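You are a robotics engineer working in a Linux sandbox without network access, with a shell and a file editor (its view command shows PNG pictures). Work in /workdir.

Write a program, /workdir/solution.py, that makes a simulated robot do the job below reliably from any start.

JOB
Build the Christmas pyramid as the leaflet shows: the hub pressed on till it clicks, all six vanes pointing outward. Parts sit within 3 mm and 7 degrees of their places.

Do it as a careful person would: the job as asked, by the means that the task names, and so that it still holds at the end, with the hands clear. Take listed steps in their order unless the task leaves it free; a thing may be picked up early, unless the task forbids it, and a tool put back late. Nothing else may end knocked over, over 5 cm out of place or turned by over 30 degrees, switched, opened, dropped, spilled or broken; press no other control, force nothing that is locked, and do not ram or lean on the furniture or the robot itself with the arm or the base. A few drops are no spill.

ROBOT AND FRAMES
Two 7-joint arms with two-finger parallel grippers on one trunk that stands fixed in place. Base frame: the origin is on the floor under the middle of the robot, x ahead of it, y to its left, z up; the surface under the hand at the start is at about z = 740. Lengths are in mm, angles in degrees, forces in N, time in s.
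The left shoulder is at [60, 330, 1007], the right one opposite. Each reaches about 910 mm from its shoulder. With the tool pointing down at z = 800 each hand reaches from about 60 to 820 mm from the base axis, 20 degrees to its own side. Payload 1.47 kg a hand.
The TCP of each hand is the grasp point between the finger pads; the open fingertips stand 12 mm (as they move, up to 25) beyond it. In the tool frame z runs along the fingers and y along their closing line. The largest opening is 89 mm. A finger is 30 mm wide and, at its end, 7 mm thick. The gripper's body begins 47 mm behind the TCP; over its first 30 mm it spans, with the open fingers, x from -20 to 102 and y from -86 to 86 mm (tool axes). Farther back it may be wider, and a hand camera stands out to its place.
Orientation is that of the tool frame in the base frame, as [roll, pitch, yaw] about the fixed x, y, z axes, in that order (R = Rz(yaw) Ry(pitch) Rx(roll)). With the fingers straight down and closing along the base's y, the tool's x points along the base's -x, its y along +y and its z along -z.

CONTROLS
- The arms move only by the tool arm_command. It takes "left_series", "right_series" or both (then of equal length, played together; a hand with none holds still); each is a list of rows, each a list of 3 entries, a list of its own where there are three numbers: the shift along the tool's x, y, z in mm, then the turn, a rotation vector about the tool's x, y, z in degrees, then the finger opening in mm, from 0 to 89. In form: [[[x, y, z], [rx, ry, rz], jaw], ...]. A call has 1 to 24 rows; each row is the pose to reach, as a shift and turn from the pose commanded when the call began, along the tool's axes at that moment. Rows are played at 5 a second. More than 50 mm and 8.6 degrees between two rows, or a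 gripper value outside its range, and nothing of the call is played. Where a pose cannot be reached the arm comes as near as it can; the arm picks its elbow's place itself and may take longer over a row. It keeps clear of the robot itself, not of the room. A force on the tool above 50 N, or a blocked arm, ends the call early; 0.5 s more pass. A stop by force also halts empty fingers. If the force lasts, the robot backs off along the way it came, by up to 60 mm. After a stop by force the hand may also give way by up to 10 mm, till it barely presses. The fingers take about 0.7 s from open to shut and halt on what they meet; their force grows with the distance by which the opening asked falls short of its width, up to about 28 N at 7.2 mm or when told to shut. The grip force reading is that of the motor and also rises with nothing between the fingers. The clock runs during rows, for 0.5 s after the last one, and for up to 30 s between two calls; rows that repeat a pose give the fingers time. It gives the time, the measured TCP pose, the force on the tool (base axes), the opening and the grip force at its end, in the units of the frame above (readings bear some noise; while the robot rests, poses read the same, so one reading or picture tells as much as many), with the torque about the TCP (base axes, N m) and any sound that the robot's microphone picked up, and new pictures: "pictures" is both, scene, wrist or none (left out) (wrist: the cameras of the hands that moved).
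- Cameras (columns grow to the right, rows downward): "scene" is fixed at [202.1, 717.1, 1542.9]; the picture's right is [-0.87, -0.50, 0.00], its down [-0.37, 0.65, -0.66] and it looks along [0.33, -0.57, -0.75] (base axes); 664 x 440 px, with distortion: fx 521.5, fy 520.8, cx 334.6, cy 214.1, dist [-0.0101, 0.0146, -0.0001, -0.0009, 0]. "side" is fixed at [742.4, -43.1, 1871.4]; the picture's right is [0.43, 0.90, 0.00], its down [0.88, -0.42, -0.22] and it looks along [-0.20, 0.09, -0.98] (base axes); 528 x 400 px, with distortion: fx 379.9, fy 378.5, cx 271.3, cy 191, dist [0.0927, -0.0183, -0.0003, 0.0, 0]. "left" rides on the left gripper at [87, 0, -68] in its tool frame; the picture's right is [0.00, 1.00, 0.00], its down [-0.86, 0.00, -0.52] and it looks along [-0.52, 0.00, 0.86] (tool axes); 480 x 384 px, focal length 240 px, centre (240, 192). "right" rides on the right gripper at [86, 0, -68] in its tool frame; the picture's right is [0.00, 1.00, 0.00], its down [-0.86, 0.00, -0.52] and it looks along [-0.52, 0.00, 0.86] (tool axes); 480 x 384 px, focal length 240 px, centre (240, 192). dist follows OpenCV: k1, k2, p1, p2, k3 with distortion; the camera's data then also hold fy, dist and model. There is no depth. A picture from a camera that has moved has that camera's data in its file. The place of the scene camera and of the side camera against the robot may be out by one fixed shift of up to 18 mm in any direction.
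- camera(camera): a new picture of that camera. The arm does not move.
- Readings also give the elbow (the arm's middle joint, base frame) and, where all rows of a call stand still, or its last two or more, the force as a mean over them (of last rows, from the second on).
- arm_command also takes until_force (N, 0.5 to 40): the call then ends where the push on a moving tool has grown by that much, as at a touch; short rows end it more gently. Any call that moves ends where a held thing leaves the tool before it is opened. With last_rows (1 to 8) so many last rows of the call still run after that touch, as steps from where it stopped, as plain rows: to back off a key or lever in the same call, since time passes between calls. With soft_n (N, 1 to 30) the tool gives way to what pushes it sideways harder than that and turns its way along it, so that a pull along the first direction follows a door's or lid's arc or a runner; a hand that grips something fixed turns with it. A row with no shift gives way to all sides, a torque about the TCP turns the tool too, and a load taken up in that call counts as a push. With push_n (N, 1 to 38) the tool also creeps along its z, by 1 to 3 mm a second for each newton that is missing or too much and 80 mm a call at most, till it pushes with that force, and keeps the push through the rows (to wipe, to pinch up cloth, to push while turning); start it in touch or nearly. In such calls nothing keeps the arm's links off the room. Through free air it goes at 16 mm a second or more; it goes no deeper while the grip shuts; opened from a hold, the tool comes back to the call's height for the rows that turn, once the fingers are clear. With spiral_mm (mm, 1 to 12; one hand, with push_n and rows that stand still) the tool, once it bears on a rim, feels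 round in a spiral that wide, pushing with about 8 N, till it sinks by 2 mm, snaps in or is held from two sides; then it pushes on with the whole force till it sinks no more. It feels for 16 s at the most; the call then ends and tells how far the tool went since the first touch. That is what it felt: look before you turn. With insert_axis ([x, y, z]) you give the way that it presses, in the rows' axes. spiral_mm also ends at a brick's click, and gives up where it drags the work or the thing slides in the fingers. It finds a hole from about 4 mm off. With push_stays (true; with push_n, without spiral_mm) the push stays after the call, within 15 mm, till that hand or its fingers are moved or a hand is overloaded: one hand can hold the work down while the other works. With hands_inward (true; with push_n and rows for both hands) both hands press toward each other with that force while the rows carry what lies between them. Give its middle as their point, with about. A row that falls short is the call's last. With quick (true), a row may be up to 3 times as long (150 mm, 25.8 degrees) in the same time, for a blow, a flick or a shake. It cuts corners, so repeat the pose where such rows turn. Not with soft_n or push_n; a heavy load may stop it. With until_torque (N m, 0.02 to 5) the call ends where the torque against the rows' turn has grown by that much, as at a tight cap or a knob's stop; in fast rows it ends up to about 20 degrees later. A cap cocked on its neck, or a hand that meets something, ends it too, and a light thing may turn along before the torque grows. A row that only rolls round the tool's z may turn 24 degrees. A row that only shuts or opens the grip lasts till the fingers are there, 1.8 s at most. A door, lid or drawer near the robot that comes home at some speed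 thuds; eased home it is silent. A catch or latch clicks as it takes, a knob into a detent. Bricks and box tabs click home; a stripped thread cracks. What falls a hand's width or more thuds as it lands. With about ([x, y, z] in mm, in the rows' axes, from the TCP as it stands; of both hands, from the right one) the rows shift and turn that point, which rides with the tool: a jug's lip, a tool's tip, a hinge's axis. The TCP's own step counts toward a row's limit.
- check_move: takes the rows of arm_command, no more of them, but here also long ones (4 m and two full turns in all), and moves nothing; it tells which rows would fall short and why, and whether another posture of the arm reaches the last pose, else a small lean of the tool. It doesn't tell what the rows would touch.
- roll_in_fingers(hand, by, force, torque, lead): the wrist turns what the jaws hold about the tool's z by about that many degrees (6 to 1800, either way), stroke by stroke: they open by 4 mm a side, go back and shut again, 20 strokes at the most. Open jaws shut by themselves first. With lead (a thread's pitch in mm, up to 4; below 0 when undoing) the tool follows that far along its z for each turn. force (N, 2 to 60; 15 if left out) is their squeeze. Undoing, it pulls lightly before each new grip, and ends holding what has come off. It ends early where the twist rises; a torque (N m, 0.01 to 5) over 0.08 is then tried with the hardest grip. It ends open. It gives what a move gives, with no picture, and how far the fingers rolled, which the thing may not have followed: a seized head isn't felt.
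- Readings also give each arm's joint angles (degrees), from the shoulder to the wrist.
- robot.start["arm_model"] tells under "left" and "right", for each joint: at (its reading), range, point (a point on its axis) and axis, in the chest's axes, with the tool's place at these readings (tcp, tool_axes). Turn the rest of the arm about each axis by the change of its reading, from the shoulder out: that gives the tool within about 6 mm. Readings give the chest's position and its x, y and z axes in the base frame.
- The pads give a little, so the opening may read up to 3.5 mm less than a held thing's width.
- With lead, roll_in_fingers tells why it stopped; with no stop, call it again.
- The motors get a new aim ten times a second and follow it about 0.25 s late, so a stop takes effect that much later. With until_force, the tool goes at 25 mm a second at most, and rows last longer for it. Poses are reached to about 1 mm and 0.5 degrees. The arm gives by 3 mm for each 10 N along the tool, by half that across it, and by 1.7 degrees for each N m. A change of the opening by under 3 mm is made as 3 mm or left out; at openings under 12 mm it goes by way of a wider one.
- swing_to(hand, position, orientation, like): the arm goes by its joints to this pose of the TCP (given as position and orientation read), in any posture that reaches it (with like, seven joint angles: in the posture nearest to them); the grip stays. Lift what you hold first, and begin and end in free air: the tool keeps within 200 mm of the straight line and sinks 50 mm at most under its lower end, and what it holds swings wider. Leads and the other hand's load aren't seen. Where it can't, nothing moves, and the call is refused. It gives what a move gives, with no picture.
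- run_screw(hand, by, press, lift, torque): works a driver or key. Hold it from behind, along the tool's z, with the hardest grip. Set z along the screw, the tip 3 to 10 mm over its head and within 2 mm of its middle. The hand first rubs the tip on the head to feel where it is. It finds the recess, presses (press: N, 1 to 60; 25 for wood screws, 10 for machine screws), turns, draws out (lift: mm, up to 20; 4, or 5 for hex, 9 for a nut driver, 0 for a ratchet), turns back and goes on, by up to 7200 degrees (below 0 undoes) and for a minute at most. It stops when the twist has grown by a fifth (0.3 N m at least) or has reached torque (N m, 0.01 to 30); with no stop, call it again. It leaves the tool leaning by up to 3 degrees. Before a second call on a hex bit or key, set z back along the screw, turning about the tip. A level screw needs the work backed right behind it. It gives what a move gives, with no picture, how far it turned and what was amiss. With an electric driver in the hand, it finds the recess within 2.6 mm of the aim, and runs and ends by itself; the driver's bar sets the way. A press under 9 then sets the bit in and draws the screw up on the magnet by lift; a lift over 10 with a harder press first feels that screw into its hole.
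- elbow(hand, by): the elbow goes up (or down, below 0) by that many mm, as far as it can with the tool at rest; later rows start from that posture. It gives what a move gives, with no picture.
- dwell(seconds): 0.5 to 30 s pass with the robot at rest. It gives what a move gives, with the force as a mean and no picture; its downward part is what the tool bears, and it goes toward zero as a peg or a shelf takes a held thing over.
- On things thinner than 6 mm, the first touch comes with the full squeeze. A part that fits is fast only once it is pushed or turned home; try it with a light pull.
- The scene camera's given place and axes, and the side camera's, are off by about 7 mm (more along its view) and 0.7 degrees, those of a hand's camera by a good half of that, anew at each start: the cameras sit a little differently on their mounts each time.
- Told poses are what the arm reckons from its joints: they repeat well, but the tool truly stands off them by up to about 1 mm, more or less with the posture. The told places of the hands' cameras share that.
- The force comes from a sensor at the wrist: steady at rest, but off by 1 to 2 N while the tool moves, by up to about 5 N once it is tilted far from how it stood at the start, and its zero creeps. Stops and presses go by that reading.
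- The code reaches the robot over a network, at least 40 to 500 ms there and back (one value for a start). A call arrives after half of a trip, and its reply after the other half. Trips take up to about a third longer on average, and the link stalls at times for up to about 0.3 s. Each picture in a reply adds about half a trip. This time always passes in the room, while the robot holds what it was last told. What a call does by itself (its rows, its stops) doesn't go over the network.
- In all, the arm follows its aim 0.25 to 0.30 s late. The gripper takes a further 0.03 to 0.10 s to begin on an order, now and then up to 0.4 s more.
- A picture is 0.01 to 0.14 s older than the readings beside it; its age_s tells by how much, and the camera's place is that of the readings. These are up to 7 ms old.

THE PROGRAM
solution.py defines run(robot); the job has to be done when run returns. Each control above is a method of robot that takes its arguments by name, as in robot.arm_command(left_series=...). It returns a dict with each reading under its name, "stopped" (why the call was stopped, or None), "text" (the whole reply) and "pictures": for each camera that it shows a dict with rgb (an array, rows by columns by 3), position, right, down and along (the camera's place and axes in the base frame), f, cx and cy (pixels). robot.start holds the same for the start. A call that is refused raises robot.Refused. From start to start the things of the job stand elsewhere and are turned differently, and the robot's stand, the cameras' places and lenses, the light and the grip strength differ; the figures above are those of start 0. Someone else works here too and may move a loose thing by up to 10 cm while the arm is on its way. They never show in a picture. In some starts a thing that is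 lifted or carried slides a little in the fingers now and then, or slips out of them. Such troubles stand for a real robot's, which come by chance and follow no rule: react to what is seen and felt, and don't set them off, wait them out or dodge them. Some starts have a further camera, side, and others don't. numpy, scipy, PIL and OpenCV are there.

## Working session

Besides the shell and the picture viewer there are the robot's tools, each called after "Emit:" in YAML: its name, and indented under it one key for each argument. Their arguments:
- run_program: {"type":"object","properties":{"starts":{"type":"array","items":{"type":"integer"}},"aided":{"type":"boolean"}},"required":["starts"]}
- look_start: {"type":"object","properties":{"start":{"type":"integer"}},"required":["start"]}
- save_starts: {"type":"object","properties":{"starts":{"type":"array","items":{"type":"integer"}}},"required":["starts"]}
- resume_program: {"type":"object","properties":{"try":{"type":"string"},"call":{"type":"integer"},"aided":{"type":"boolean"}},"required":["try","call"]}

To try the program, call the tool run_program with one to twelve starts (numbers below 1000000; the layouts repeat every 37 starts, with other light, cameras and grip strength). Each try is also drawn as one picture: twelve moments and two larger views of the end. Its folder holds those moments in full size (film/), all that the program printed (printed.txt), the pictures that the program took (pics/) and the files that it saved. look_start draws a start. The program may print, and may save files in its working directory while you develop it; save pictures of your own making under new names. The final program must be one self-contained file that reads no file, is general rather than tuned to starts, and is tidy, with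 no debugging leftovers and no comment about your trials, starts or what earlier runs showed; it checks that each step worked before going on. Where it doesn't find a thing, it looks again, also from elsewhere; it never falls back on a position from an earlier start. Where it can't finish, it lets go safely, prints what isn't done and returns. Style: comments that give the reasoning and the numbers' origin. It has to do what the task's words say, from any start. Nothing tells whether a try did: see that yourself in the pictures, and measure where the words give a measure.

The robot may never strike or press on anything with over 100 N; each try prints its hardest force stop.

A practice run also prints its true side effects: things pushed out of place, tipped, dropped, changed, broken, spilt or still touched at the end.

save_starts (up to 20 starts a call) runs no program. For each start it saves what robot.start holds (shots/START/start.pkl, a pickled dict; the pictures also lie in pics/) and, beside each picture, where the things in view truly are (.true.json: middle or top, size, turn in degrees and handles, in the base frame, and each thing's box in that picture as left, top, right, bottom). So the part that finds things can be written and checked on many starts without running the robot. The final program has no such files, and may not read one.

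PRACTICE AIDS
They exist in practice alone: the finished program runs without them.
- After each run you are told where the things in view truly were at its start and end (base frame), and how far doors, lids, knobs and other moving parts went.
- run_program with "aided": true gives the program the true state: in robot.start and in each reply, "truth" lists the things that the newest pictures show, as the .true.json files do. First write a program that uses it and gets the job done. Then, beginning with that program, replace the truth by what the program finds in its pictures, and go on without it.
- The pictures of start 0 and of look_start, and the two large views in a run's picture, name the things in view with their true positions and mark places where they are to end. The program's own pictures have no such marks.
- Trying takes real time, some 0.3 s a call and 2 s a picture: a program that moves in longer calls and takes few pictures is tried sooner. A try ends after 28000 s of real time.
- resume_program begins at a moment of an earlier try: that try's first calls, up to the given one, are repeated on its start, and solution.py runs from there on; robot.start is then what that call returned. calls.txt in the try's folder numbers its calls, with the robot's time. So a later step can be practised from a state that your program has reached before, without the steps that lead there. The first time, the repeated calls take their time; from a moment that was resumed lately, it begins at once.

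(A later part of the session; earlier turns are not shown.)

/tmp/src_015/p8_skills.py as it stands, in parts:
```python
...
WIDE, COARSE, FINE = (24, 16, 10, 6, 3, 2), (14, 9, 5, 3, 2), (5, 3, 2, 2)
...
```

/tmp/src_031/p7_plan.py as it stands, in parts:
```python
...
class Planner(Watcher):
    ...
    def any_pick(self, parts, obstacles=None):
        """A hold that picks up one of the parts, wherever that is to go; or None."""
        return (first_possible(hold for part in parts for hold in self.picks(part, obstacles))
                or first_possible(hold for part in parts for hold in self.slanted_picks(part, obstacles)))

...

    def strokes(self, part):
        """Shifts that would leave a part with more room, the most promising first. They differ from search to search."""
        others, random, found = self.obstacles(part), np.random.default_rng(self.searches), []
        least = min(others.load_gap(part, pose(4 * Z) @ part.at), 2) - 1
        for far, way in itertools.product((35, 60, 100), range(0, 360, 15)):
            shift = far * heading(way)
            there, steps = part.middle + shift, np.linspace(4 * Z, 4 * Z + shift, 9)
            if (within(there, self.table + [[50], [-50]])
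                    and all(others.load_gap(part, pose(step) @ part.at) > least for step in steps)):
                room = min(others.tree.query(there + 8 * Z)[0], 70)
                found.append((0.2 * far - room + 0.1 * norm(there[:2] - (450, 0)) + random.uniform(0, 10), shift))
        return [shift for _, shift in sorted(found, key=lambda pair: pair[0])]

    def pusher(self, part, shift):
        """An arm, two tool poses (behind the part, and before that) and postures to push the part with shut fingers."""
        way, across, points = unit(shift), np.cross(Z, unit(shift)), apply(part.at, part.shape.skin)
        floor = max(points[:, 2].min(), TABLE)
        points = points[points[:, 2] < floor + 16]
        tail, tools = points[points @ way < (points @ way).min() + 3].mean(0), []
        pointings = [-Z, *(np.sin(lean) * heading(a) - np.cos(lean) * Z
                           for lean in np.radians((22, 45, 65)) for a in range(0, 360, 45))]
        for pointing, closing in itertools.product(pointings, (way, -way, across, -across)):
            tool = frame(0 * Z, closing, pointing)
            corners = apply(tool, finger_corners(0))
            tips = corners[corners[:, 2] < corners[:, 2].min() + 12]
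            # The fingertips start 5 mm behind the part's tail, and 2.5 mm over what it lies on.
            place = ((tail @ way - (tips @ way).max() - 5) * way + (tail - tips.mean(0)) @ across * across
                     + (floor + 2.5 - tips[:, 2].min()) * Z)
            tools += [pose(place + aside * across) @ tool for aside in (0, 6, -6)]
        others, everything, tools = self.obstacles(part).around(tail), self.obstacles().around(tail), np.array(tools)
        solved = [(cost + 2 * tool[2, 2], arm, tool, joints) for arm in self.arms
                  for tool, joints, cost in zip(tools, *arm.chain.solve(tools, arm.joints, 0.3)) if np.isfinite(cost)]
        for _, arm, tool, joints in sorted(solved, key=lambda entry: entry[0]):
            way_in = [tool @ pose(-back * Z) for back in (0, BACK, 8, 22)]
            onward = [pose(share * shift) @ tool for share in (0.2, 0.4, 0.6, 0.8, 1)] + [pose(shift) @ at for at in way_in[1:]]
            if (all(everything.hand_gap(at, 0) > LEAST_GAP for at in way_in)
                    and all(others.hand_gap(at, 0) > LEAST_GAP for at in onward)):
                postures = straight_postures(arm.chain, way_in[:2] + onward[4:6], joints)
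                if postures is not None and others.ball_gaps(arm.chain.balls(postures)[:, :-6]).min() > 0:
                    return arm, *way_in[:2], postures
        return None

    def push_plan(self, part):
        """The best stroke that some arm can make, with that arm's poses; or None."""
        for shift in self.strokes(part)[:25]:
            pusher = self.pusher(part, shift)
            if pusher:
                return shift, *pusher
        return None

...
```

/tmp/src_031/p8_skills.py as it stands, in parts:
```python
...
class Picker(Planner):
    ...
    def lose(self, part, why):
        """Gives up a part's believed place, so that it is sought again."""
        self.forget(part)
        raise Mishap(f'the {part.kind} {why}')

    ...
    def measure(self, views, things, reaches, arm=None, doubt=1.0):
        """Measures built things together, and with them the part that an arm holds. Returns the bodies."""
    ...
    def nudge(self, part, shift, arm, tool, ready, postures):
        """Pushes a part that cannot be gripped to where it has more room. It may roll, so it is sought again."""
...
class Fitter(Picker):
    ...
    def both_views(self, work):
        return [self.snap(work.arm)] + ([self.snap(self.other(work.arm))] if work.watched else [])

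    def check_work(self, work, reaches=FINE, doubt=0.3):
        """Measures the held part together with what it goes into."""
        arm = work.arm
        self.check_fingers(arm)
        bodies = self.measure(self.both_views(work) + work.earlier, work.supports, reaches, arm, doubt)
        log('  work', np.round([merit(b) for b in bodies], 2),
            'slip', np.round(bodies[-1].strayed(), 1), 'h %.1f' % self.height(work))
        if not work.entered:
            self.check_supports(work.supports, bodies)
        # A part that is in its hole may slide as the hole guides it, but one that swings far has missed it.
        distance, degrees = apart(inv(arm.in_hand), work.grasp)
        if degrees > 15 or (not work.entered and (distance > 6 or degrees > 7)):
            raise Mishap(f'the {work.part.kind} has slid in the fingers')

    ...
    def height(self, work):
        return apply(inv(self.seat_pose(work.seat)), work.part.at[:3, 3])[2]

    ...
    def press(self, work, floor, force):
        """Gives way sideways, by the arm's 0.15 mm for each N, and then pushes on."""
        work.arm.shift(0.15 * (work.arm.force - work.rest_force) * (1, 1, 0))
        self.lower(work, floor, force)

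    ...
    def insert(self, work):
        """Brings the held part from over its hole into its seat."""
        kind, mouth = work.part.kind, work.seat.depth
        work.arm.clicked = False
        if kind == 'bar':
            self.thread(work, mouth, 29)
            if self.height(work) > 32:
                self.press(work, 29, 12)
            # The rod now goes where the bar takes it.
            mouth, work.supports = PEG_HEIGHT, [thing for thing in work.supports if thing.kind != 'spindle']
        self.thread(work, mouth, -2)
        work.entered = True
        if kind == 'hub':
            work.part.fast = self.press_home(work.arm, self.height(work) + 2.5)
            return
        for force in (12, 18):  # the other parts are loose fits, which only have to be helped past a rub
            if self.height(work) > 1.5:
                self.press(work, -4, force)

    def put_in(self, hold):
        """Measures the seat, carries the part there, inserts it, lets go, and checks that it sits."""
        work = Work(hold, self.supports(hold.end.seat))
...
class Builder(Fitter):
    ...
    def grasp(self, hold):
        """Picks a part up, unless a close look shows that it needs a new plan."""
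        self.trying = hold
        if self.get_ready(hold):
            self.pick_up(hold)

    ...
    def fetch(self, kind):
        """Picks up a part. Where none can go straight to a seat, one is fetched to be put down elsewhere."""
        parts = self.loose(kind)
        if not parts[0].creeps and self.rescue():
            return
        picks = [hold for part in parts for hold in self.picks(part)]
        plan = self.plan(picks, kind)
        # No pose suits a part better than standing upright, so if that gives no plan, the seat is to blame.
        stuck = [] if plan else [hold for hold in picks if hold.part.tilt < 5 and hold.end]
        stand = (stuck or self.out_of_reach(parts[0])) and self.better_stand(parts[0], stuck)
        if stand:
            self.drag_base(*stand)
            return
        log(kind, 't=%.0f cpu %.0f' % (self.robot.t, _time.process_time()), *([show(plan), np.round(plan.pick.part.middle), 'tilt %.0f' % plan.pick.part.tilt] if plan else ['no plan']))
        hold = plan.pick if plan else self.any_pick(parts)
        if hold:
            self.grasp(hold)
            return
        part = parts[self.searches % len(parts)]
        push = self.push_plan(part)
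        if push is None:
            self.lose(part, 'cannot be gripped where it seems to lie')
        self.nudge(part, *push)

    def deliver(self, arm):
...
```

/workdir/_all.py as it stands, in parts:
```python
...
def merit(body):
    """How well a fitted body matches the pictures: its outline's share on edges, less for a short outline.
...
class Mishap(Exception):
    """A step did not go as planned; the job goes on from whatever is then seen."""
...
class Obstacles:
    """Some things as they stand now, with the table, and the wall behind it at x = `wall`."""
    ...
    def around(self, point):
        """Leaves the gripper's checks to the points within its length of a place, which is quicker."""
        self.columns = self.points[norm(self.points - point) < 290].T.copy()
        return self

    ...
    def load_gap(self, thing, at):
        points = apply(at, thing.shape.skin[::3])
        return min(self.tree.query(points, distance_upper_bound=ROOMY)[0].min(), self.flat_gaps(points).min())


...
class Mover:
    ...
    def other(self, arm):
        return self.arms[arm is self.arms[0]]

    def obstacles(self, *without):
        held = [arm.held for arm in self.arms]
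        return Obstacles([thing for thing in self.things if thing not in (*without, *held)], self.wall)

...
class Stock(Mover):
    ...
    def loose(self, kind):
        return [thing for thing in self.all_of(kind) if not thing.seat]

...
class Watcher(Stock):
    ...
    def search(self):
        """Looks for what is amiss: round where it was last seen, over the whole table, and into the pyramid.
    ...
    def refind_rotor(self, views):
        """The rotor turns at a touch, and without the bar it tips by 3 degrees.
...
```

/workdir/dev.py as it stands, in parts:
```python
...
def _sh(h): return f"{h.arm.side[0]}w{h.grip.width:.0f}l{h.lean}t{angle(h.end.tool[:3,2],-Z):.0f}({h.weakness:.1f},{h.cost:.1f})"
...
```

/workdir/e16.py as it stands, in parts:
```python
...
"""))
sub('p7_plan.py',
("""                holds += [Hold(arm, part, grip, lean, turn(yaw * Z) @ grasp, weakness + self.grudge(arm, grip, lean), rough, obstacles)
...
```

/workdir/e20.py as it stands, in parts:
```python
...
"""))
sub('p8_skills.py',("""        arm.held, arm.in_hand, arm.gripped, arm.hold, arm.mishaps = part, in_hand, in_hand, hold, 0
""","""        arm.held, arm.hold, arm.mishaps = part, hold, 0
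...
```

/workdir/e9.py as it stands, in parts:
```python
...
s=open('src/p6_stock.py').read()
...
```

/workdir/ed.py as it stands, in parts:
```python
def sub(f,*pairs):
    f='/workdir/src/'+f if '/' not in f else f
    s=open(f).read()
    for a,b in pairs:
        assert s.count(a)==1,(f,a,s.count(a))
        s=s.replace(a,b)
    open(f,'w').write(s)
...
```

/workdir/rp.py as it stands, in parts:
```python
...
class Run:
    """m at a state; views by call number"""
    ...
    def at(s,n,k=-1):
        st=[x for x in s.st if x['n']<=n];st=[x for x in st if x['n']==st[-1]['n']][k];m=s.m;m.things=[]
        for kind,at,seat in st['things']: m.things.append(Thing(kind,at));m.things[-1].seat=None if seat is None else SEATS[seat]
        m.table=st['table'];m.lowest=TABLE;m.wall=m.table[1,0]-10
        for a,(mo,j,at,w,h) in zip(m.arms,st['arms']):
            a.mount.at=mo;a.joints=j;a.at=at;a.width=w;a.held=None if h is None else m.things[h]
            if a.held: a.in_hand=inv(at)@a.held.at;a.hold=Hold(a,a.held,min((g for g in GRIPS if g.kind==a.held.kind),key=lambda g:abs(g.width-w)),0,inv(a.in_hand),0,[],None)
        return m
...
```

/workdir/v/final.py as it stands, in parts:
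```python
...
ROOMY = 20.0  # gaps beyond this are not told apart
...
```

```bash
cd /workdir && cp -r src /tmp/src_031b && cat > e21.py <<'E'
from ed import *
sub('p8_skills.py',
("""        bodies = self.measure(self.both_views(work) + work.earlier, work.supports, reaches, arm, doubt)
""","""        views = self.both_views(work) + work.earlier
        bodies = self.measure(views, work.supports, reaches, arm, doubt)
        if work.seat.host != 'base' and merit(bodies[0]) < 0.65:
            # A touch on the rim of a hole tips or turns the rotor, and the hole goes with it.
            self.refind_rotor(views)
            bodies = self.measure(views, work.supports, FINE, arm, doubt)
"""),
("""                self.press(work, -4, force)
""","""                self.press(work, -4, force)
        if self.height(work) > mouth - 3.5:
            raise Mishap(f'the {kind} is not in its hole, and would fall if it were let go')
"""),
("""        push = self.push_plan(part)
        if push is None:
            self.lose(part, 'cannot be gripped where it seems to lie')
        self.nudge(part, *push)
""","""        # A part that is wedged in may shove the parts that lie beside it; failing that, they are taken away.
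        beside = self.lying_beside(part)
        push = self.push_plan(part) or (beside and self.push_plan(part, beside))
        hold = not push and self.any_pick(beside)
        if push:
            self.nudge(part, *push)
        elif hold:
            self.grasp(hold)
        else:
            self.lose(part, 'cannot be gripped where it seems to lie')
"""))
sub('p7_plan.py',
("""    def strokes(self, part):
        \"\"\"Shifts that would leave a part with more room, the most promising first. They differ from search to search.\"\"\"
        others, random, found = self.obstacles(part), np.random.default_rng(self.searches), []
""","""    def lying_beside(self, part):
        \"\"\"The small loose parts that lie on the table within a finger's width of a part.\"\"\"
        own = Obstacles([part], np.inf, -np.inf)
        return [other for kind in ('fir', 'post', 'candle', 'vane') for other in self.loose(kind)
                if other is not part and other.tilt > 45 and own.load_gap(other, other.at) < 25]

    def strokes(self, part, others):
        \"\"\"Shifts that would leave a part with more room, the most promising first. They differ from search to search.\"\"\"
        random, found = np.random.default_rng(self.searches), []
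"""),
("""    def pusher(self, part, shift):""","""    def pusher(self, part, shift, others):"""),
("""        others, everything, tools = self.obstacles(part).around(tail), self.obstacles().around(tail), np.array(tools)
""","""        others, everything, tools = others.around(tail), self.obstacles().around(tail), np.array(tools)
"""),
("""    def push_plan(self, part):
        \"\"\"The best stroke that some arm can make, with that arm's poses; or None.\"\"\"
        for shift in self.strokes(part)[:25]:
            pusher = self.pusher(part, shift)
""","""    def push_plan(self, part, shoved=()):
        \"\"\"The best stroke that some arm can make, with that arm's poses; or None. It may move the `shoved` parts too.\"\"\"
        others = self.obstacles(part, *shoved)
        for shift in self.strokes(part, others)[:25]:
            pusher = self.pusher(part, shift, others)
"""))
E
python e21.py; grep -n "^ROOMY\|^LEAST_GAP\|ROOMY *=" src/*.py; cat dev.py | head -18; cat fuzz.py
cat > q42.py <<'E'
from rp import *
import time
R=Run('031_start159')
m=R.at(273,4)
f=m.loose('fir')[0]
B=m.lying_beside(f);print([(b.kind,np.round(b.middle)) for b in B])
for sh in ([],B):
    t=time.time();S=m.strokes(f,m.obstacles(f,*sh));print(len(S),[tuple(np.round(s[:2])) for s in S[:8]])
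    p=m.push_plan(f,sh);print(p and (p[0],p[1].side,np.round(p[2],2)),time.time()-t)
h=m.any_pick(B);print(h and _sh(h))
E
OMP_NUM_THREADS=1 python q42.py
```

```text
src/p5_motion.py:6:ROOMY = 20.0  # gaps beyond this are not told apart
src/p7_plan.py:10:LEAST_GAP = 1.3  # between a finger and anything that it is not to touch
import glob,os,sys,pickle,time
exec(compile(''.join(open(f).read() for f in sorted(glob.glob('/workdir/src/p*.py'))),'/workdir/_all.py','exec'))
open('/workdir/_all.py','w').write(''.join(open(f).read() for f in sorted(glob.glob('/workdir/src/p*.py'))))
np.set_printoptions(precision=2,suppress=True,linewidth=200)
def told(p):
    C=np.c_[p['right'],p['down'],p['along']];u,_,v=np.linalg.svd(C);return pose(p['position'],u@v)
def draw(view,items,screens=(),sc=3,crop=True,pad=25,size=None):
    P=[]
    for shape,at in items:
        pts,n,c,w=outline(view,shape,at,[*screens,*[i for i in items if i[1] is not at]],3)
        if len(pts): P.append(view.project(apply(at,pts))[0])
    P=np.vstack(P) if P else np.array([[240,192.]])
    lo=np.maximum(P.min(0)-pad,0).astype(int);hi=np.minimum(P.max(0)+pad,view.size).astype(int)
    if not crop: lo,hi=np.array([0,0]),view.size
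    if size: sc=min(6,size/max(hi-lo))
    im=cv2.resize(view.rgb[lo[1]:hi[1],lo[0]:hi[0],::-1].astype(np.uint8),None,fx=sc,fy=sc,interpolation=cv2.INTER_CUBIC)
    for u in (P-lo)*sc: cv2.circle(im,tuple(np.round((u-.5)*16).astype(int)),16 if sc>1.5 else 8,(255,0,255),-1,cv2.LINE_AA,4)
    return im[::-1,::-1].copy()
"""fuzz.py first last: the control flow with random faults; parts that are lost turn up lying anywhere"""
import warnings;warnings.simplefilter('ignore')
from smoke import *
import collections
class Faulty(Sim):
    def swing_to(s,hand,position,orientation,like):
        u=s.rng.random();arm=s.m.arms[hand=='right']
        if u<.008: raise s.Refused('no')
        r=super().swing_to(hand,position,orientation,like)
        if u<.010: r['stopped']='force'
        if arm.held and u>1-.03*s.rate: s.state[hand+'_width']=r[hand+'_width']=0.3;r['stopped']='held thing left'
        return r
    def arm_command(s,**k):
        gone=[a.side for a in s.m.arms if a.held and s.state[a.side+'_width']==0.3];r=super().arm_command(**k)
        for g in gone: s.state[g+'_width']=r[g+'_width']=0.3
        return r
def drop(m,kind,near,rng):
    O=m.obstacles()
    for k in range(400):
        tilt=([np.eye(4)]*(kind in('hub','bar'))*3+lying(kind)*(kind!='hub' or k%5==0));tilt=tilt[rng.integers(len(tilt))]
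        at=turn(rng.uniform(0,360)*Z)@tilt;p=apply(at,SHAPES[kind].points);spot=near[:2]+rng.normal(size=2)*(60+k/2)
        if not within(spot,m.table+[[40,40],[-130,-40]]): continue
        for z in (TABLE,TABLE+BOARD_TOP,TABLE+BASE_TOP):
            T=pose((*(spot-p[:,:2].mean(0)),z-p[:,2].min()))@at;t=Thing(kind,T)
            if O.load_gap(t,pose(1.5*Z)@T)>.5 and (z==TABLE or O.flat_gaps(apply(T,t.shape.points)*(1,1,0)+(z-3)*Z).max()<0): return t
    return Thing(kind,T)
def one(seed):
    rng=np.random.default_rng(seed);L=sorted(int(f[7:-4]) for f in glob.glob('worlds/*.pkl'));i=L[seed%len(L)]
    m=world(i);s=Faulty(m.robot.start);s.m=m;m.robot=s;s.rng=rng;s.rate=rate=float(os.environ.get('RATE',1))
    for a in m.arms: a.robot=s;a.read(s.state)
    out=[];dev.print=lambda *a:None;where={}
    def log(*a):
        if str(a[0]).strip() in('MISHAP','rescue','drag','tamp','lay_down at','nudge'): out.append(' '.join(map(str,a))[:70].replace('MISHAP the ','!'))
    dev.log=log;forget=m.forget
    def forget_(t):
        for x in (t,*m.riders(t)): where[x.kind]=x.middle
        forget(t)
    m.forget=forget_
    def find_missing(*a,**k):
        for kind in ORDER:
            while m.missing(kind): m.things.append(drop(m,kind,where.get(kind,np.array([500,0,0])),rng));out.append('+%s%s'%(kind,np.round(m.things[-1].middle).astype(int)))
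    m.find_missing=find_missing
    def sometimes(name,p,f):
        old=getattr(m,name);setattr(m,name,lambda *a,**k:f(*a,**k) if rng.random()<p*rate else old(*a,**k))
    def fail(t):
        def f(*a,**k): raise Mishap('the '+t)
        return f
    sometimes('confirm',.015,lambda part,v:m.lose(part,'moved'));sometimes('reach_in',.02,lambda *a:False);sometimes('pinch',.02,lambda *a:False)
    sometimes('insert',.03,fail('hole'));sometimes('check_seated',.02,lambda part,v:m.lose(part,'unseated'))
    def slide(arm,views=None):
        m.check_fingers(arm);arm.gripped=arm.in_hand=turn(rng.normal()*14*Y,(fingertip(arm.width)-10)*Z)@pose(rng.normal(size=3)*(2,0,2))@arm.in_hand;arm.held.at=arm.at@arm.in_hand;out.append('slid')
    sometimes('check_held',.05,slide)
    def knock():
        c=[t for t in m.things if t.seat and not m.pinned(t) and t.kind in('fir','candle','vane')]
        if c: m.lose(c[rng.integers(len(c))],'knocked')
    sometimes('step',.008,knock)
    t0=time.time()
    try: done=m.build();m.finish()
    except Exception: traceback.print_exc(file=sys.stdout);done='CRASH'
    c=collections.Counter(out)
    print(seed,'L%d'%i,done,m.undone(),'t %.0f cpu %.0f'%(s.t,time.time()-t0),'|'.join(x+('*%d'%n if n>1 else '') for x,n in c.items()),flush=True)
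    if done is not True: pickle.dump(dict(things=[(t.kind,t.at,SEATS.index(t.seat) if t.seat else None) for t in m.things],table=m.table,layout=i),open(f'/tmp/fuzz_{seed}.pkl','wb'))
if __name__=='__main__':
    for seed in range(int(sys.argv[1]),int(sys.argv[2])): one(seed)
[('vane', array([617., -96., 751.]))]
5 [(np.float64(-34.0), np.float64(9.0)), (np.float64(-58.0), np.float64(16.0)), (np.float64(-30.0), np.float64(17.0)), (np.float64(-35.0), np.float64(0.0)), (np.float64(-60.0), np.float64(0.0))]
None 2.765306234359741
10 [(np.float64(-30.0), np.float64(17.0)), (np.float64(30.0), np.float64(17.0)), (np.float64(34.0), np.float64(9.0)), (np.float64(-58.0), np.float64(16.0)), (np.float64(-34.0), np.float64(9.0)), (np.float64(58.0), np.float64(16.0)), (np.float64(-35.0), np.float64(0.0)), (np.float64(35.0), np.float64(0.0))]
(array([33.81,  9.06,  0.  ]), 'right', array([[  0.26,  -0.97,   0.  , 524.51],
       [ -0.97,  -0.26,   0.  , -82.23],
       [  0.  ,   0.  ,  -1.  , 767.48],
       [  0.  ,   0.  ,   0.  ,   1.  ]])) 1.0784671306610107Traceback (most recent call last):
  File "/workdir/q42.py", line 10, in <module>
    h=m.any_pick(B);print(h and _sh(h))
                                ^^^
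NameError: name '_sh' is not defined. Did you mean: 'sh'?
```

```bash
cd /workdir && python - <<'E'
from ed import *
sub('p7_plan.py',("own.load_gap(other, other.at) < 25]","own.load_gap(other, other.at) < ROOMY]"),
("The small loose parts that lie on the table within a finger's width of a part.","The small loose parts that lie close to a part."))
E
./mk.sh && python final.py && (OMP_NUM_THREADS=1 OPENBLAS_NUM_THREADS=1 timeout 560 python smoke.py 1 2>&1 | tail -4 & OMP_NUM_THREADS=1 OPENBLAS_NUM_THREADS=1 timeout 560 python smoke.py 4t 2>&1 | tail -4; wait)
```

```text
unused in shape_in : _view
3290 lines; {120: 48, 125: 19, 130: 0, 140: 0}
4t True [] t 1638 cpu 86 tamp rw15l10t10(0.9,0.2)
1 True [] t 1700 cpu 98 rescue vane rw9l-50t37(1.3,1.7) False [872. -44. 7|  lay_down at [ 570. -586.  745.]|drag [-90.   0.   0.] rw20l-15t15(0.3,0.9)|search [] [626.67 -42.08 760.9 ]
```

Emit:
run_program:
  starts: [159,182,183,185,186,187,188,189,190,191,192,193]

```text
start 159: the program ran to its end; ended at 1358 s after 1034 calls; force stops 0; side effects: none; picture: runs/032_start159/film.png
truly, at the start (base frame, mm): pyramid base middle [530.0, 46.0, 760.0], turned -90.0 degrees; platter spindle middle [579.0, 449.0, 833.0], turned -36.0 degrees; little fir middle [396.0, 185.0, 770.0], turned 3.0 degrees; little fir middle [307.0, 379.0, 770.0], turned -14.0 degrees; little fir middle [279.0, 299.0, 751.0], turned -95.0 degrees; turned post middle [485.0, 335.0, 822.0], turned -98.0 degrees; turned post middle [477.0, 276.0, 822.0], turned -98.0 degrees; red bridge bar middle [329.0, 10.0, 748.0], turned 80.0 degrees; red candle middle [384.0, 409.0, 781.0], turned -98.0 degrees; red candle middle [376.0, 350.0, 781.0], turned -98.0 degrees;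 red candle middle [368.0, 290.0, 781.0], turned -98.0 degrees; red candle middle [439.0, 402.0, 781.0], turned -98.0 degrees; wooden vane middle [428.0, -109.0, 759.0], turned 36.0 degrees; wooden vane middle [605.0, 192.0, 749.0], turned 4.0 degrees; wooden vane middle [618.0, -95.0, 749.0], turned -30.0 degrees; wooden vane middle [353.0, -340.0, 749.0], turned -54.0 degrees
truly, at the end (base frame, mm): pyramid base middle [530.0, 46.0, 760.0], turned -90.0 degrees; platter spindle middle [530.0, 46.0, 839.0], turned -30.0 degrees; little fir middle [563.0, 46.0, 801.0], turned -23.0 degrees; little fir middle [514.0, 17.0, 801.0], turned -5.0 degrees; little fir middle [514.0, 74.0, 801.0], turned 42.0 degrees; turned post middle [530.0, 119.0, 824.0], turned -102.0 degrees; turned post middle [531.0, -28.0, 824.0], turned -113.0 degrees; red bridge bar middle [530.0, 45.0, 892.0], turned 90.0 degrees; red candle middle [466.0, -19.0, 802.0], turned 126.0 degrees; red candle middle [466.0, 109.0, 802.0], turned 145.0 degrees; red candle middle [594.0, -18.0, 802.0], turned 74.0 degrees; red candle middle [594.0, 110.0, 802.0], turned -94.0 degrees; wooden vane middle [583.0, 77.0, 956.0], turned 31.0 degrees; wooden vane middle [477.0, 14.0, 956.0], turned -149.0 degrees; wooden vane middle [477.0, 76.0, 956.0], turned 151.0 degrees; wooden vane middle [531.0, -16.0, 956.0], turned -89.0 degrees
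The pyramid is built.

start 182: the program ran to its end; ended at 1686 s after 1182 calls; force stops 0; side effects: none; picture: runs/032_start182/film.png
truly, at the start (base frame, mm): pyramid base middle [691.0, -48.0, 760.0], turned 65.0 degrees; platter spindle middle [782.0, 277.0, 833.0], turned -125.0 degrees; little fir middle [541.0, 359.0, 770.0], turned 67.0 degrees; little fir middle [440.0, 233.0, 770.0], turned -141.0 degrees; little fir middle [648.0, 390.0, 770.0], turned 45.0 degrees; turned post middle [643.0, 204.0, 822.0], turned -99.0 degrees; turned post middle [634.0, 145.0, 822.0], turned -99.0 degrees; red bridge bar middle [491.0, -69.0, 748.0], turned 73.0 degrees; red candle middle [544.0, 281.0, 781.0], turned -99.0 degrees; red candle middle [534.0, 222.0, 781.0], turned -99.0 degrees; red candle middle [525.0, 162.0, 781.0], turned -99.0 degrees; red candle middle [598.0, 272.0, 781.0], turned -99.0 degrees; wooden vane middle [802.0, -233.0, 749.0], turned 96.0 degrees; wooden vane middle [452.0, -319.0, 749.0], turned 88.0 degrees; wooden vane middle [733.0, -257.0, 768.0], turned -90.0 degrees; wooden vane middle [500.0, -434.0, 749.0], turned -109.0 degrees
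truly, at the end (base frame, mm): pyramid base middle [637.0, -40.0, 760.0], turned 69.0 degrees; platter spindle middle [637.0, -40.0, 839.0], turned -171.0 degrees; little fir middle [611.0, -60.0, 801.0], turned 72.0 degrees; little fir middle [667.0, -51.0, 801.0], turned -145.0 degrees; little fir middle [631.0, -7.0, 801.0], turned 22.0 degrees; turned post middle [664.0, 29.0, 824.0], turned 8.0 degrees; turned post middle [610.0, -109.0, 824.0], turned -52.0 degrees; red bridge bar middle [637.0, -40.0, 892.0], turned -111.0 degrees; red candle middle [719.0, -3.0, 802.0], turned -46.0 degrees; red candle middle [601.0, 43.0, 802.0], turned 112.0 degrees; red candle middle [673.0, -123.0, 802.0], turned -122.0 degrees; red candle middle [554.0, -76.0, 802.0], turned 110.0 degrees; wooden vane middle [576.0, -49.0, 956.0], turned -171.0 degrees; wooden vane middle [659.0, 17.0, 956.0], turned 69.0 degrees; wooden vane middle [676.0, -87.0, 956.0], turned -51.0 degrees; wooden vane middle [614.0, -97.0, 956.0], turned -111.0 degrees
Trying again: the hub is not where it was.
The pyramid is built.

start 183: the program ran to its end; ended at 1454 s after 1059 calls; force stops 0; side effects: none; picture: runs/032_start183/film.png
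truly, at the start (base frame, mm): pyramid base middle [626.0, 36.0, 760.0], turned -82.0 degrees; platter spindle middle [678.0, 415.0, 833.0], turned 158.0 degrees; little fir middle [587.0, 450.0, 770.0], turned 89.0 degrees; little fir middle [394.0, 382.0, 770.0], turned 180.0 degrees; little fir middle [466.0, 455.0, 751.0], turned 7.0 degrees; turned post middle [573.0, 310.0, 822.0], turned -90.0 degrees; turned post middle [573.0, 250.0, 822.0], turned -90.0 degrees; red bridge bar middle [430.0, 66.0, 748.0], turned 77.0 degrees; red candle middle [463.0, 370.0, 781.0], turned -90.0 degrees; red candle middle [463.0, 310.0, 781.0], turned -90.0 degrees; red candle middle [463.0, 250.0, 781.0], turned -90.0 degrees; red candle middle [518.0, 370.0, 781.0], turned -90.0 degrees; wooden vane middle [504.0, -153.0, 760.0], turned 16.0 degrees; wooden vane middle [593.0, -190.0, 768.0], turned -93.0 degrees; wooden vane middle [869.0, -209.0, 749.0], turned 6.0 degrees; wooden vane middle [427.0, -245.0, 749.0], turned -92.0 degrees
truly, at the end (base frame, mm): pyramid base middle [626.0, 35.0, 760.0], turned -82.0 degrees; platter spindle middle [627.0, 36.0, 839.0], turned 98.0 degrees; little fir middle [659.0, 40.0, 801.0], turned -150.0 degrees; little fir middle [614.0, 5.0, 801.0], turned 54.0 degrees; little fir middle [606.0, 62.0, 801.0], turned 154.0 degrees; turned post middle [637.0, -38.0, 824.0], turned 159.0 degrees; turned post middle [616.0, 109.0, 824.0], turned -106.0 degrees; red bridge bar middle [627.0, 36.0, 892.0], turned 98.0 degrees; red candle middle [699.0, -19.0, 802.0], turned -16.0 degrees; red candle middle [572.0, -37.0, 802.0], turned 125.0 degrees; red candle middle [554.0, 90.0, 802.0], turned 174.0 degrees; red candle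 middle [681.0, 108.0, 802.0], turned 62.0 degrees; wooden vane middle [675.0, 73.0, 956.0], turned 38.0 degrees; wooden vane middle [683.0, 13.0, 956.0], turned -22.0 degrees; wooden vane middle [570.0, 59.0, 956.0], turned 158.0 degrees; wooden vane middle [578.0, -2.0, 956.0], turned -142.0 degrees
The pyramid is built.

start 185: the program ran to its end; ended at 1551 s after 1099 calls; force stops 0; side effects: none; picture: runs/032_start185/film.png
truly, at the start (base frame, mm): pyramid base middle [608.0, 77.0, 760.0], turned -94.0 degrees; platter spindle middle [617.0, 450.0, 833.0], turned -9.0 degrees; little fir middle [476.0, 123.0, 770.0], turned 63.0 degrees; little fir middle [627.0, 206.0, 751.0], turned 178.0 degrees; little fir middle [432.0, 195.0, 770.0], turned -3.0 degrees; turned post middle [527.0, 342.0, 822.0], turned -94.0 degrees; turned post middle [523.0, 282.0, 822.0], turned -94.0 degrees; red bridge bar middle [423.0, 50.0, 748.0], turned -90.0 degrees; red candle middle [422.0, 410.0, 781.0], turned -94.0 degrees; red candle middle [418.0, 350.0, 781.0], turned -94.0 degrees; red candle middle [413.0, 290.0, 781.0], turned -94.0 degrees; red candle middle [477.0, 406.0, 781.0], turned -94.0 degrees; wooden vane middle [426.0, -116.0, 749.0], turned 72.0 degrees; wooden vane middle [368.0, -41.0, 749.0], turned 84.0 degrees; wooden vane middle [635.0, -110.0, 760.0], turned -129.0 degrees; wooden vane middle [585.0, -360.0, 760.0], turned 28.0 degrees
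truly, at the end (base frame, mm): pyramid base middle [608.0, 77.0, 760.0], turned -94.0 degrees; platter spindle middle [608.0, 77.0, 839.0], turned -35.0 degrees; little fir middle [640.0, 74.0, 801.0], turned 177.0 degrees; little fir middle [588.0, 50.0, 801.0], turned -146.0 degrees; little fir middle [594.0, 107.0, 801.0], turned -122.0 degrees; turned post middle [603.0, 4.0, 824.0], turned 154.0 degrees; turned post middle [613.0, 151.0, 824.0], turned -112.0 degrees; red bridge bar middle [608.0, 77.0, 892.0], turned -94.0 degrees; red candle middle [540.0, 18.0, 802.0], turned 113.0 degrees; red candle middle [667.0, 9.0, 802.0], turned -18.0 degrees; red candle middle [548.0, 145.0, 802.0], turned 122.0 degrees; red candle middle [676.0, 137.0, 802.0], turned -4.0 degrees; wooden vane middle [552.0, 51.0, 956.0], turned -154.0 degrees; wooden vane middle [613.0, 139.0, 956.0], turned 86.0 degrees; wooden vane middle [658.0, 43.0, 956.0], turned -34.0 degrees; wooden vane middle [663.0, 104.0, 956.0], turned 26.0 degrees
Trying again: the fir could not be brought to a seat as it was held.
The pyramid is built.

start 186: the program ran to its end; ended at 1956 s after 1438 calls; force stops 0; side effects: none; picture: runs/032_start186/film.png
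truly, at the start (base frame, mm): pyramid base middle [716.0, -42.0, 760.0], turned -102.0 degrees; platter spindle middle [882.0, 252.0, 833.0], turned 71.0 degrees; little fir middle [606.0, 352.0, 770.0], turned 153.0 degrees; little fir middle [522.0, 164.0, 770.0], turned -160.0 degrees; little fir middle [746.0, 352.0, 770.0], turned -63.0 degrees; turned post middle [723.0, 210.0, 822.0], turned -90.0 degrees; turned post middle [723.0, 150.0, 822.0], turned -90.0 degrees; red bridge bar middle [562.0, -3.0, 748.0], turned -93.0 degrees; red candle middle [613.0, 270.0, 781.0], turned -90.0 degrees; red candle middle [613.0, 210.0, 781.0], turned -90.0 degrees; red candle middle [613.0, 150.0, 781.0], turned -90.0 degrees; red candle middle [668.0, 270.0, 781.0], turned -90.0 degrees; wooden vane middle [872.0, -44.0, 749.0], turned 83.0 degrees; wooden vane middle [758.0, -205.0, 759.0], turned -166.0 degrees; wooden vane middle [914.0, -381.0, 749.0], turned -91.0 degrees; wooden vane middle [703.0, -387.0, 768.0], turned -90.0 degrees
truly, at the end (base frame, mm): pyramid base middle [638.0, -60.0, 760.0], turned -115.0 degrees; platter spindle middle [638.0, -60.0, 839.0], turned 65.0 degrees; little fir middle [611.0, -78.0, 801.0], turned 142.0 degrees; little fir middle [668.0, -74.0, 801.0], turned 144.0 degrees; little fir middle [636.0, -27.0, 801.0], turned -28.0 degrees; turned post middle [670.0, 7.0, 824.0], turned -72.0 degrees; turned post middle [607.0, -127.0, 824.0], turned -82.0 degrees; red bridge bar middle [638.0, -60.0, 892.0], turned -115.0 degrees; red candle middle [607.0, 26.0, 802.0], turned -170.0 degrees; red candle middle [668.0, -145.0, 802.0], turned -59.0 degrees; red candle middle [723.0, -29.0, 802.0], turned -39.0 degrees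; red candle middle [553.0, -91.0, 802.0], turned -122.0 degrees; wooden vane middle [898.0, -15.0, 749.0], turned 56.0 degrees; wooden vane middle [610.0, -115.0, 956.0], turned -118.0 degrees; wooden vane middle [944.0, -408.0, 749.0], turned -92.0 degrees; wooden vane middle [700.0, -58.0, 956.0], turned 2.0 degrees
Trying again: the right arm was stopped on its way: stopped (right hand): the held thing left the tool; the commanded pose is now the measured one.
Trying again: the vane cannot be gripped where it seems to lie.
Trying again: the vane cannot be gripped where it seems to lie.
Trying again: the vane cannot be gripped where it seems to lie.
Trying again: the vane cannot be gripped where it seems to lie.
Trying again: the vane cannot be gripped where it seems to lie.
Trying again: the vane cannot be gripped where it seems to lie.
Trying again: the vane cannot be gripped where it seems to lie.
Trying again: the vane cannot be gripped where it seems to lie.
Trying again: the vane cannot be gripped where it seems to lie.
Trying again: the vane cannot be gripped where it seems to lie.
Trying again: the vane cannot be gripped where it seems to lie.
Trying again: the vane cannot be gripped where it seems to lie.
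Trying again: the vane cannot be gripped where it seems to lie.
Trying again: the vane cannot be gripped where it seems to lie.
Trying again: the vane cannot be gripped where it seems to lie.
Trying again: the vane cannot be gripped where it seems to lie.
Trying again: the vane cannot be gripped where it seems to lie.
Trying again: the vane cannot be gripped where it seems to lie.
Not done: vane

start 187: the program ran to its end; ended at 1766 s after 994 calls; force stops 0; side effects: none; picture: runs/032_start187/film.png
truly, at the start (base frame, mm): pyramid base middle [538.0, -6.0, 760.0], turned 158.0 degrees; platter spindle middle [644.0, 280.0, 833.0], turned 78.0 degrees; little fir middle [357.0, -134.0, 770.0], turned -145.0 degrees; little fir middle [347.0, 374.0, 770.0], turned -14.0 degrees; little fir middle [710.0, 190.0, 770.0], turned -10.0 degrees; turned post middle [483.0, 236.0, 822.0], turned -95.0 degrees; turned post middle [478.0, 176.0, 822.0], turned -95.0 degrees; red bridge bar middle [328.0, 32.0, 748.0], turned -64.0 degrees; red candle middle [379.0, 305.0, 781.0], turned -95.0 degrees; red candle middle [374.0, 245.0, 781.0], turned -95.0 degrees; red candle middle [368.0, 185.0, 781.0], turned -95.0 degrees; red candle middle [434.0, 300.0, 781.0], turned -95.0 degrees; wooden vane middle [453.0, -257.0, 768.0], turned -90.0 degrees; wooden vane middle [676.0, -417.0, 749.0], turned -171.0 degrees; wooden vane middle [583.0, -257.0, 768.0], turned -90.0 degrees; wooden vane middle [347.0, -404.0, 749.0], turned -136.0 degrees
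truly, at the end (base frame, mm): pyramid base middle [538.0, -6.0, 760.0], turned 158.0 degrees; platter spindle middle [538.0, -6.0, 839.0], turned 37.0 degrees; little fir middle [558.0, -33.0, 801.0], turned 107.0 degrees; little fir middle [551.0, 24.0, 801.0], turned 38.0 degrees; little fir middle [506.0, -10.0, 801.0], turned 85.0 degrees; turned post middle [470.0, 21.0, 824.0], turned -98.0 degrees; turned post middle [607.0, -34.0, 824.0], turned -121.0 degrees; red bridge bar middle [538.0, -7.0, 892.0], turned -22.0 degrees; red candle middle [502.0, 77.0, 802.0], turned 9.0 degrees; red candle middle [574.0, -89.0, 802.0], turned 60.0 degrees; red candle middle [621.0, 30.0, 802.0], turned 22.0 degrees; red candle middle [455.0, -42.0, 802.0], turned 179.0 degrees; wooden vane middle [595.0, -31.0, 956.0], turned -23.0 degrees; wooden vane middle [531.0, 54.0, 956.0], turned 97.0 degrees; wooden vane middle [587.0, 30.0, 956.0], turned 37.0 degrees; wooden vane middle [489.0, -44.0, 956.0], turned -143.0 degrees
The pyramid is built.

start 188: the program ran to its end; ended at 1866 s after 1109 calls; force stops 0; side effects: none; picture: runs/032_start188/film.png
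truly, at the start (base frame, mm): pyramid base middle [645.0, 13.0, 760.0], turned -111.0 degrees; platter spindle middle [787.0, 311.0, 833.0], turned 58.0 degrees; little fir middle [448.0, 414.0, 770.0], turned 149.0 degrees; little fir middle [423.0, 215.0, 751.0], turned -108.0 degrees; little fir middle [671.0, 387.0, 770.0], turned 0.0 degrees; turned post middle [623.0, 260.0, 822.0], turned -90.0 degrees; turned post middle [623.0, 200.0, 822.0], turned -90.0 degrees; red bridge bar middle [469.0, 50.0, 748.0], turned -79.0 degrees; red candle middle [513.0, 320.0, 781.0], turned -90.0 degrees; red candle middle [513.0, 260.0, 781.0], turned -90.0 degrees; red candle middle [513.0, 200.0, 781.0], turned -90.0 degrees; red candle middle [568.0, 320.0, 781.0], turned -90.0 degrees; wooden vane middle [737.0, -144.0, 756.0], turned 173.0 degrees; wooden vane middle [460.0, -331.0, 749.0], turned 123.0 degrees; wooden vane middle [549.0, -233.0, 750.0], turned -102.0 degrees; wooden vane middle [478.0, -236.0, 749.0], turned -20.0 degrees
truly, at the end (base frame, mm): pyramid base middle [629.0, 17.0, 760.0], turned -107.0 degrees; platter spindle middle [629.0, 17.0, 839.0], turned 73.0 degrees; little fir middle [661.0, 8.0, 801.0], turned -166.0 degrees; little fir middle [605.0, -5.0, 801.0], turned 133.0 degrees; little fir middle [622.0, 49.0, 801.0], turned 15.0 degrees; turned post middle [651.0, 88.0, 824.0], turned -129.0 degrees; turned post middle [608.0, -54.0, 824.0], turned -154.0 degrees; red bridge bar middle [630.0, 17.0, 892.0], turned -107.0 degrees; red candle middle [587.0, 97.0, 802.0], turned 116.0 degrees; red candle middle [550.0, -25.0, 802.0], turned -134.0 degrees; red candle middle [672.0, -62.0, 802.0], turned -83.0 degrees;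 red candle middle [709.0, 60.0, 802.0], turned -46.0 degrees; wooden vane middle [648.0, 76.0, 956.0], turned 73.0 degrees; wooden vane middle [588.0, 63.0, 956.0], turned 133.0 degrees; wooden vane middle [671.0, -28.0, 956.0], turned -47.0 degrees; wooden vane middle [611.0, -41.0, 956.0], turned -107.0 degrees
The pyramid is built.

start 189: the program ran to its end; ended at 1423 s after 1078 calls; force stops 0; side effects: none; picture: runs/032_start189/film.png
truly, at the start (base frame, mm): pyramid base middle [660.0, -16.0, 760.0], turned -13.0 degrees; platter spindle middle [707.0, 204.0, 838.0], turned -89.0 degrees; little fir middle [546.0, 376.0, 770.0], turned -33.0 degrees; little fir middle [471.0, 325.0, 770.0], turned -147.0 degrees; little fir middle [811.0, 241.0, 770.0], turned -77.0 degrees; turned post middle [620.0, 202.0, 822.0], turned -89.0 degrees; turned post middle [621.0, 142.0, 822.0], turned -89.0 degrees; red bridge bar middle [471.0, -29.0, 748.0], turned 87.0 degrees; red candle middle [508.0, 260.0, 781.0], turned -89.0 degrees; red candle middle [510.0, 200.0, 781.0], turned -89.0 degrees; red candle middle [511.0, 140.0, 781.0], turned -89.0 degrees; red candle middle [563.0, 261.0, 781.0], turned -89.0 degrees; wooden vane middle [439.0, -313.0, 749.0], turned 96.0 degrees; wooden vane middle [744.0, -302.0, 760.0], turned -170.0 degrees; wooden vane middle [918.0, -332.0, 749.0], turned -45.0 degrees; wooden vane middle [541.0, -264.0, 749.0], turned 75.0 degrees
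truly, at the end (base frame, mm): pyramid base middle [660.0, -16.0, 760.0], turned -13.0 degrees; platter spindle middle [660.0, -16.0, 839.0], turned -75.0 degrees; little fir middle [669.0, 15.0, 801.0], turned 23.0 degrees; little fir middle [683.0, -40.0, 801.0], turned -84.0 degrees; little fir middle [628.0, -24.0, 801.0], turned -94.0 degrees; turned post middle [588.0, 0.0, 824.0], turned -122.0 degrees; turned post middle [732.0, -33.0, 824.0], turned -145.0 degrees; red bridge bar middle [661.0, -17.0, 892.0], turned 167.0 degrees; red candle middle [583.0, -64.0, 802.0], turned -15.0 degrees; red candle middle [612.0, 60.0, 802.0], turned 113.0 degrees; red candle middle [708.0, -93.0, 802.0], turned -102.0 degrees; red candle middle [737.0, 31.0, 802.0], turned 24.0 degrees; wooden vane middle [703.0, 27.0, 956.0], turned 46.0 degrees; wooden vane middle [618.0, -61.0, 956.0], turned -134.0 degrees; wooden vane middle [601.0, -2.0, 956.0], turned 166.0 degrees; wooden vane middle [678.0, -75.0, 956.0], turned -74.0 degrees
Trying again: the vane has slipped out of the fingers.
The pyramid is built.

start 190: the program ran to its end; ended at 1575 s after 1082 calls; force stops 0; side effects: none; picture: runs/032_start190/film.png
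truly, at the start (base frame, mm): pyramid base middle [627.0, -30.0, 760.0], turned -21.0 degrees; platter spindle middle [582.0, 393.0, 833.0], turned 81.0 degrees; little fir middle [477.0, 379.0, 770.0], turned 152.0 degrees; little fir middle [816.0, 230.0, 770.0], turned -2.0 degrees; little fir middle [623.0, 270.0, 780.0], turned -90.0 degrees; turned post middle [623.0, 210.0, 822.0], turned -90.0 degrees; turned post middle [623.0, 150.0, 822.0], turned -90.0 degrees; red bridge bar middle [438.0, 13.0, 748.0], turned -95.0 degrees; red candle middle [513.0, 270.0, 781.0], turned -90.0 degrees; red candle middle [513.0, 210.0, 781.0], turned -90.0 degrees; red candle middle [513.0, 150.0, 781.0], turned -90.0 degrees; red candle middle [568.0, 270.0, 781.0], turned -90.0 degrees; wooden vane middle [579.0, -192.0, 749.0], turned -10.0 degrees; wooden vane middle [753.0, -262.0, 760.0], turned -175.0 degrees; wooden vane middle [479.0, -345.0, 749.0], turned -132.0 degrees; wooden vane middle [577.0, -321.0, 760.0], turned 29.0 degrees
truly, at the end (base frame, mm): pyramid base middle [627.0, -30.0, 760.0], turned -21.0 degrees; platter spindle middle [627.0, -30.0, 839.0], turned -78.0 degrees; little fir middle [649.0, -54.0, 801.0], turned -161.0 degrees; little fir middle [595.0, -36.0, 801.0], turned -7.0 degrees; little fir middle [637.0, 1.0, 801.0], turned -131.0 degrees; turned post middle [558.0, -4.0, 824.0], turned -114.0 degrees; turned post middle [696.0, -56.0, 824.0], turned -124.0 degrees; red bridge bar middle [627.0, -30.0, 892.0], turned -21.0 degrees; red candle middle [544.0, -67.0, 802.0], turned 146.0 degrees; red candle middle [664.0, -112.0, 802.0], turned 32.0 degrees; red candle middle [590.0, 53.0, 802.0], turned 68.0 degrees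; red candle middle [710.0, 7.0, 802.0], turned 29.0 degrees; wooden vane middle [613.0, 29.0, 956.0], turned 103.0 degrees; wooden vane middle [641.0, -90.0, 956.0], turned -77.0 degrees; wooden vane middle [583.0, -73.0, 956.0], turned -137.0 degrees; wooden vane middle [671.0, 12.0, 956.0], turned 43.0 degrees
The pyramid is built.

start 191: the program ran to its end; ended at 1711 s after 1099 calls; force stops 0; side effects: none; picture: runs/032_start191/film.png
truly, at the start (base frame, mm): pyramid base middle [654.0, -28.0, 760.0], turned -86.0 degrees; platter spindle middle [586.0, 436.0, 833.0], turned 56.0 degrees; little fir middle [458.0, 54.0, 770.0], turned 22.0 degrees; little fir middle [383.0, 260.0, 751.0], turned -85.0 degrees; little fir middle [385.0, 154.0, 770.0], turned 178.0 degrees; turned post middle [573.0, 260.0, 822.0], turned -90.0 degrees; turned post middle [573.0, 200.0, 822.0], turned -90.0 degrees; red bridge bar middle [413.0, -97.0, 748.0], turned -69.0 degrees; red candle middle [463.0, 320.0, 781.0], turned -90.0 degrees; red candle middle [463.0, 260.0, 781.0], turned -90.0 degrees; red candle middle [463.0, 200.0, 781.0], turned -90.0 degrees; red candle middle [518.0, 320.0, 781.0], turned -90.0 degrees; wooden vane middle [553.0, -207.0, 768.0], turned -90.0 degrees; wooden vane middle [618.0, -207.0, 768.0], turned -90.0 degrees; wooden vane middle [683.0, -207.0, 768.0], turned -90.0 degrees; wooden vane middle [484.0, -308.0, 749.0], turned -97.0 degrees
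truly, at the end (base frame, mm): pyramid base middle [654.0, -28.0, 760.0], turned -86.0 degrees; platter spindle middle [654.0, -28.0, 839.0], turned -27.0 degrees; little fir middle [687.0, -26.0, 801.0], turned -57.0 degrees; little fir middle [637.0, 0.0, 801.0], turned 26.0 degrees; little fir middle [639.0, -57.0, 801.0], turned -98.0 degrees; turned post middle [650.0, 46.0, 824.0], turned -81.0 degrees; turned post middle [659.0, -102.0, 824.0], turned -46.0 degrees; red bridge bar middle [654.0, -28.0, 892.0], turned -87.0 degrees; red candle middle [586.0, 32.0, 802.0], turned 179.0 degrees; red candle middle [714.0, 40.0, 802.0], turned -11.0 degrees; red candle middle [722.0, -87.0, 802.0], turned -110.0 degrees; red candle middle [595.0, -96.0, 802.0], turned 77.0 degrees; wooden vane middle [711.0, -4.0, 956.0], turned 23.0 degrees; wooden vane middle [703.0, -64.0, 956.0], turned -37.0 degrees; wooden vane middle [662.0, 33.0, 956.0], turned 83.0 degrees; wooden vane middle [605.0, 9.0, 956.0], turned 143.0 degrees
Trying again: the bar has slid in the fingers.
Trying again: the bar could not be brought to a seat as it was held.
The pyramid is built.

start 192: the program ran to its end; ended at 1679 s after 1226 calls; force stops 0; side effects: none; picture: runs/032_start192/film.png
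truly, at the start (base frame, mm): pyramid base middle [602.0, 112.0, 760.0], turned -86.0 degrees; platter spindle middle [687.0, 509.0, 833.0], turned -122.0 degrees; little fir middle [422.0, 470.0, 770.0], turned 168.0 degrees; little fir middle [605.0, 261.0, 770.0], turned -75.0 degrees; little fir middle [755.0, 202.0, 770.0], turned -31.0 degrees; turned post middle [637.0, 394.0, 822.0], turned -91.0 degrees; turned post middle [636.0, 334.0, 822.0], turned -91.0 degrees; red bridge bar middle [396.0, 333.0, 748.0], turned 102.0 degrees; red candle middle [527.0, 455.0, 781.0], turned -91.0 degrees; red candle middle [527.0, 395.0, 781.0], turned -91.0 degrees; red candle middle [526.0, 335.0, 781.0], turned -91.0 degrees; red candle middle [582.0, 454.0, 781.0], turned -91.0 degrees; wooden vane middle [840.0, -202.0, 749.0], turned 112.0 degrees; wooden vane middle [461.0, 184.0, 749.0], turned -63.0 degrees; wooden vane middle [527.0, -59.0, 759.0], turned -157.0 degrees; wooden vane middle [421.0, -152.0, 749.0], turned 148.0 degrees
truly, at the end (base frame, mm): pyramid base middle [602.0, 112.0, 760.0], turned -86.0 degrees; platter spindle middle [603.0, 112.0, 839.0], turned -144.0 degrees; little fir middle [584.0, 139.0, 801.0], turned 22.0 degrees; little fir middle [635.0, 115.0, 801.0], turned 40.0 degrees; little fir middle [589.0, 82.0, 801.0], turned -57.0 degrees; turned post middle [598.0, 186.0, 824.0], turned -119.0 degrees; turned post middle [607.0, 38.0, 824.0], turned -100.0 degrees; red bridge bar middle [603.0, 112.0, 892.0], turned 94.0 degrees; red candle middle [663.0, 180.0, 802.0], turned -112.0 degrees; red candle middle [543.0, 44.0, 802.0], turned 116.0 degrees; red candle middle [535.0, 172.0, 802.0], turned -180.0 degrees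; red candle middle [670.0, 52.0, 802.0], turned -20.0 degrees; wooden vane middle [547.0, 137.0, 956.0], turned 156.0 degrees; wooden vane middle [609.0, 51.0, 956.0], turned -84.0 degrees; wooden vane middle [658.0, 87.0, 956.0], turned -24.0 degrees; wooden vane middle [553.0, 76.0, 956.0], turned -144.0 degrees
Trying again: the hub has slipped out of the fingers.
Trying again: the vane has slipped out of the fingers.
Trying again: the vane is not where it was.
Trying again: the vane could not be brought to a seat as it was held.
The pyramid is built.

start 193: the program ran to its end; ended at 1847 s after 1194 calls; force stops 0; side effects: none; picture: runs/032_start193/film.png
truly, at the start (base frame, mm): pyramid base middle [622.0, 41.0, 760.0], turned -79.0 degrees; platter spindle middle [794.0, 314.0, 833.0], turned -156.0 degrees; little fir middle [619.0, 420.0, 770.0], turned 90.0 degrees; little fir middle [809.0, 191.0, 770.0], turned -124.0 degrees; little fir middle [623.0, 378.0, 770.0], turned 121.0 degrees; turned post middle [623.0, 260.0, 822.0], turned -90.0 degrees; turned post middle [623.0, 200.0, 822.0], turned -90.0 degrees; red bridge bar middle [440.0, 166.0, 748.0], turned -91.0 degrees; red candle middle [513.0, 320.0, 781.0], turned -90.0 degrees; red candle middle [513.0, 260.0, 781.0], turned -90.0 degrees; red candle middle [513.0, 200.0, 781.0], turned -90.0 degrees; red candle middle [568.0, 320.0, 781.0], turned -90.0 degrees; wooden vane middle [467.0, -273.0, 749.0], turned 13.0 degrees; wooden vane middle [799.0, 72.0, 749.0], turned -67.0 degrees; wooden vane middle [799.0, -103.0, 749.0], turned -60.0 degrees; wooden vane middle [492.0, -393.0, 749.0], turned 149.0 degrees
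truly, at the end (base frame, mm): pyramid base middle [622.0, 41.0, 760.0], turned -79.0 degrees; platter spindle middle [622.0, 41.0, 839.0], turned -138.0 degrees; little fir middle [600.0, 65.0, 801.0], turned -98.0 degrees; little fir middle [612.0, 10.0, 801.0], turned -66.0 degrees; little fir middle [654.0, 47.0, 801.0], turned 100.0 degrees; turned post middle [608.0, 113.0, 824.0], turned -101.0 degrees; turned post middle [637.0, -32.0, 824.0], turned -111.0 degrees; red bridge bar middle [622.0, 40.0, 892.0], turned -79.0 degrees; red candle middle [547.0, 91.0, 802.0], turned 174.0 degrees; red candle middle [572.0, -34.0, 802.0], turned 120.0 degrees; red candle middle [698.0, -9.0, 802.0], turned 35.0 degrees; red candle middle [672.0, 116.0, 802.0], turned -33.0 degrees; wooden vane middle [679.0, 19.0, 956.0], turned -20.0 degrees; wooden vane middle [565.0, 62.0, 956.0], turned 160.0 degrees; wooden vane middle [632.0, -20.0, 956.0], turned -80.0 degrees; wooden vane middle [669.0, 79.0, 956.0], turned 40.0 degrees
Trying again: the fingers met something on their way to the bar.
Trying again: the bar is not where it was.
Trying again: the candle is not where it was.
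The pyramid is built.
```

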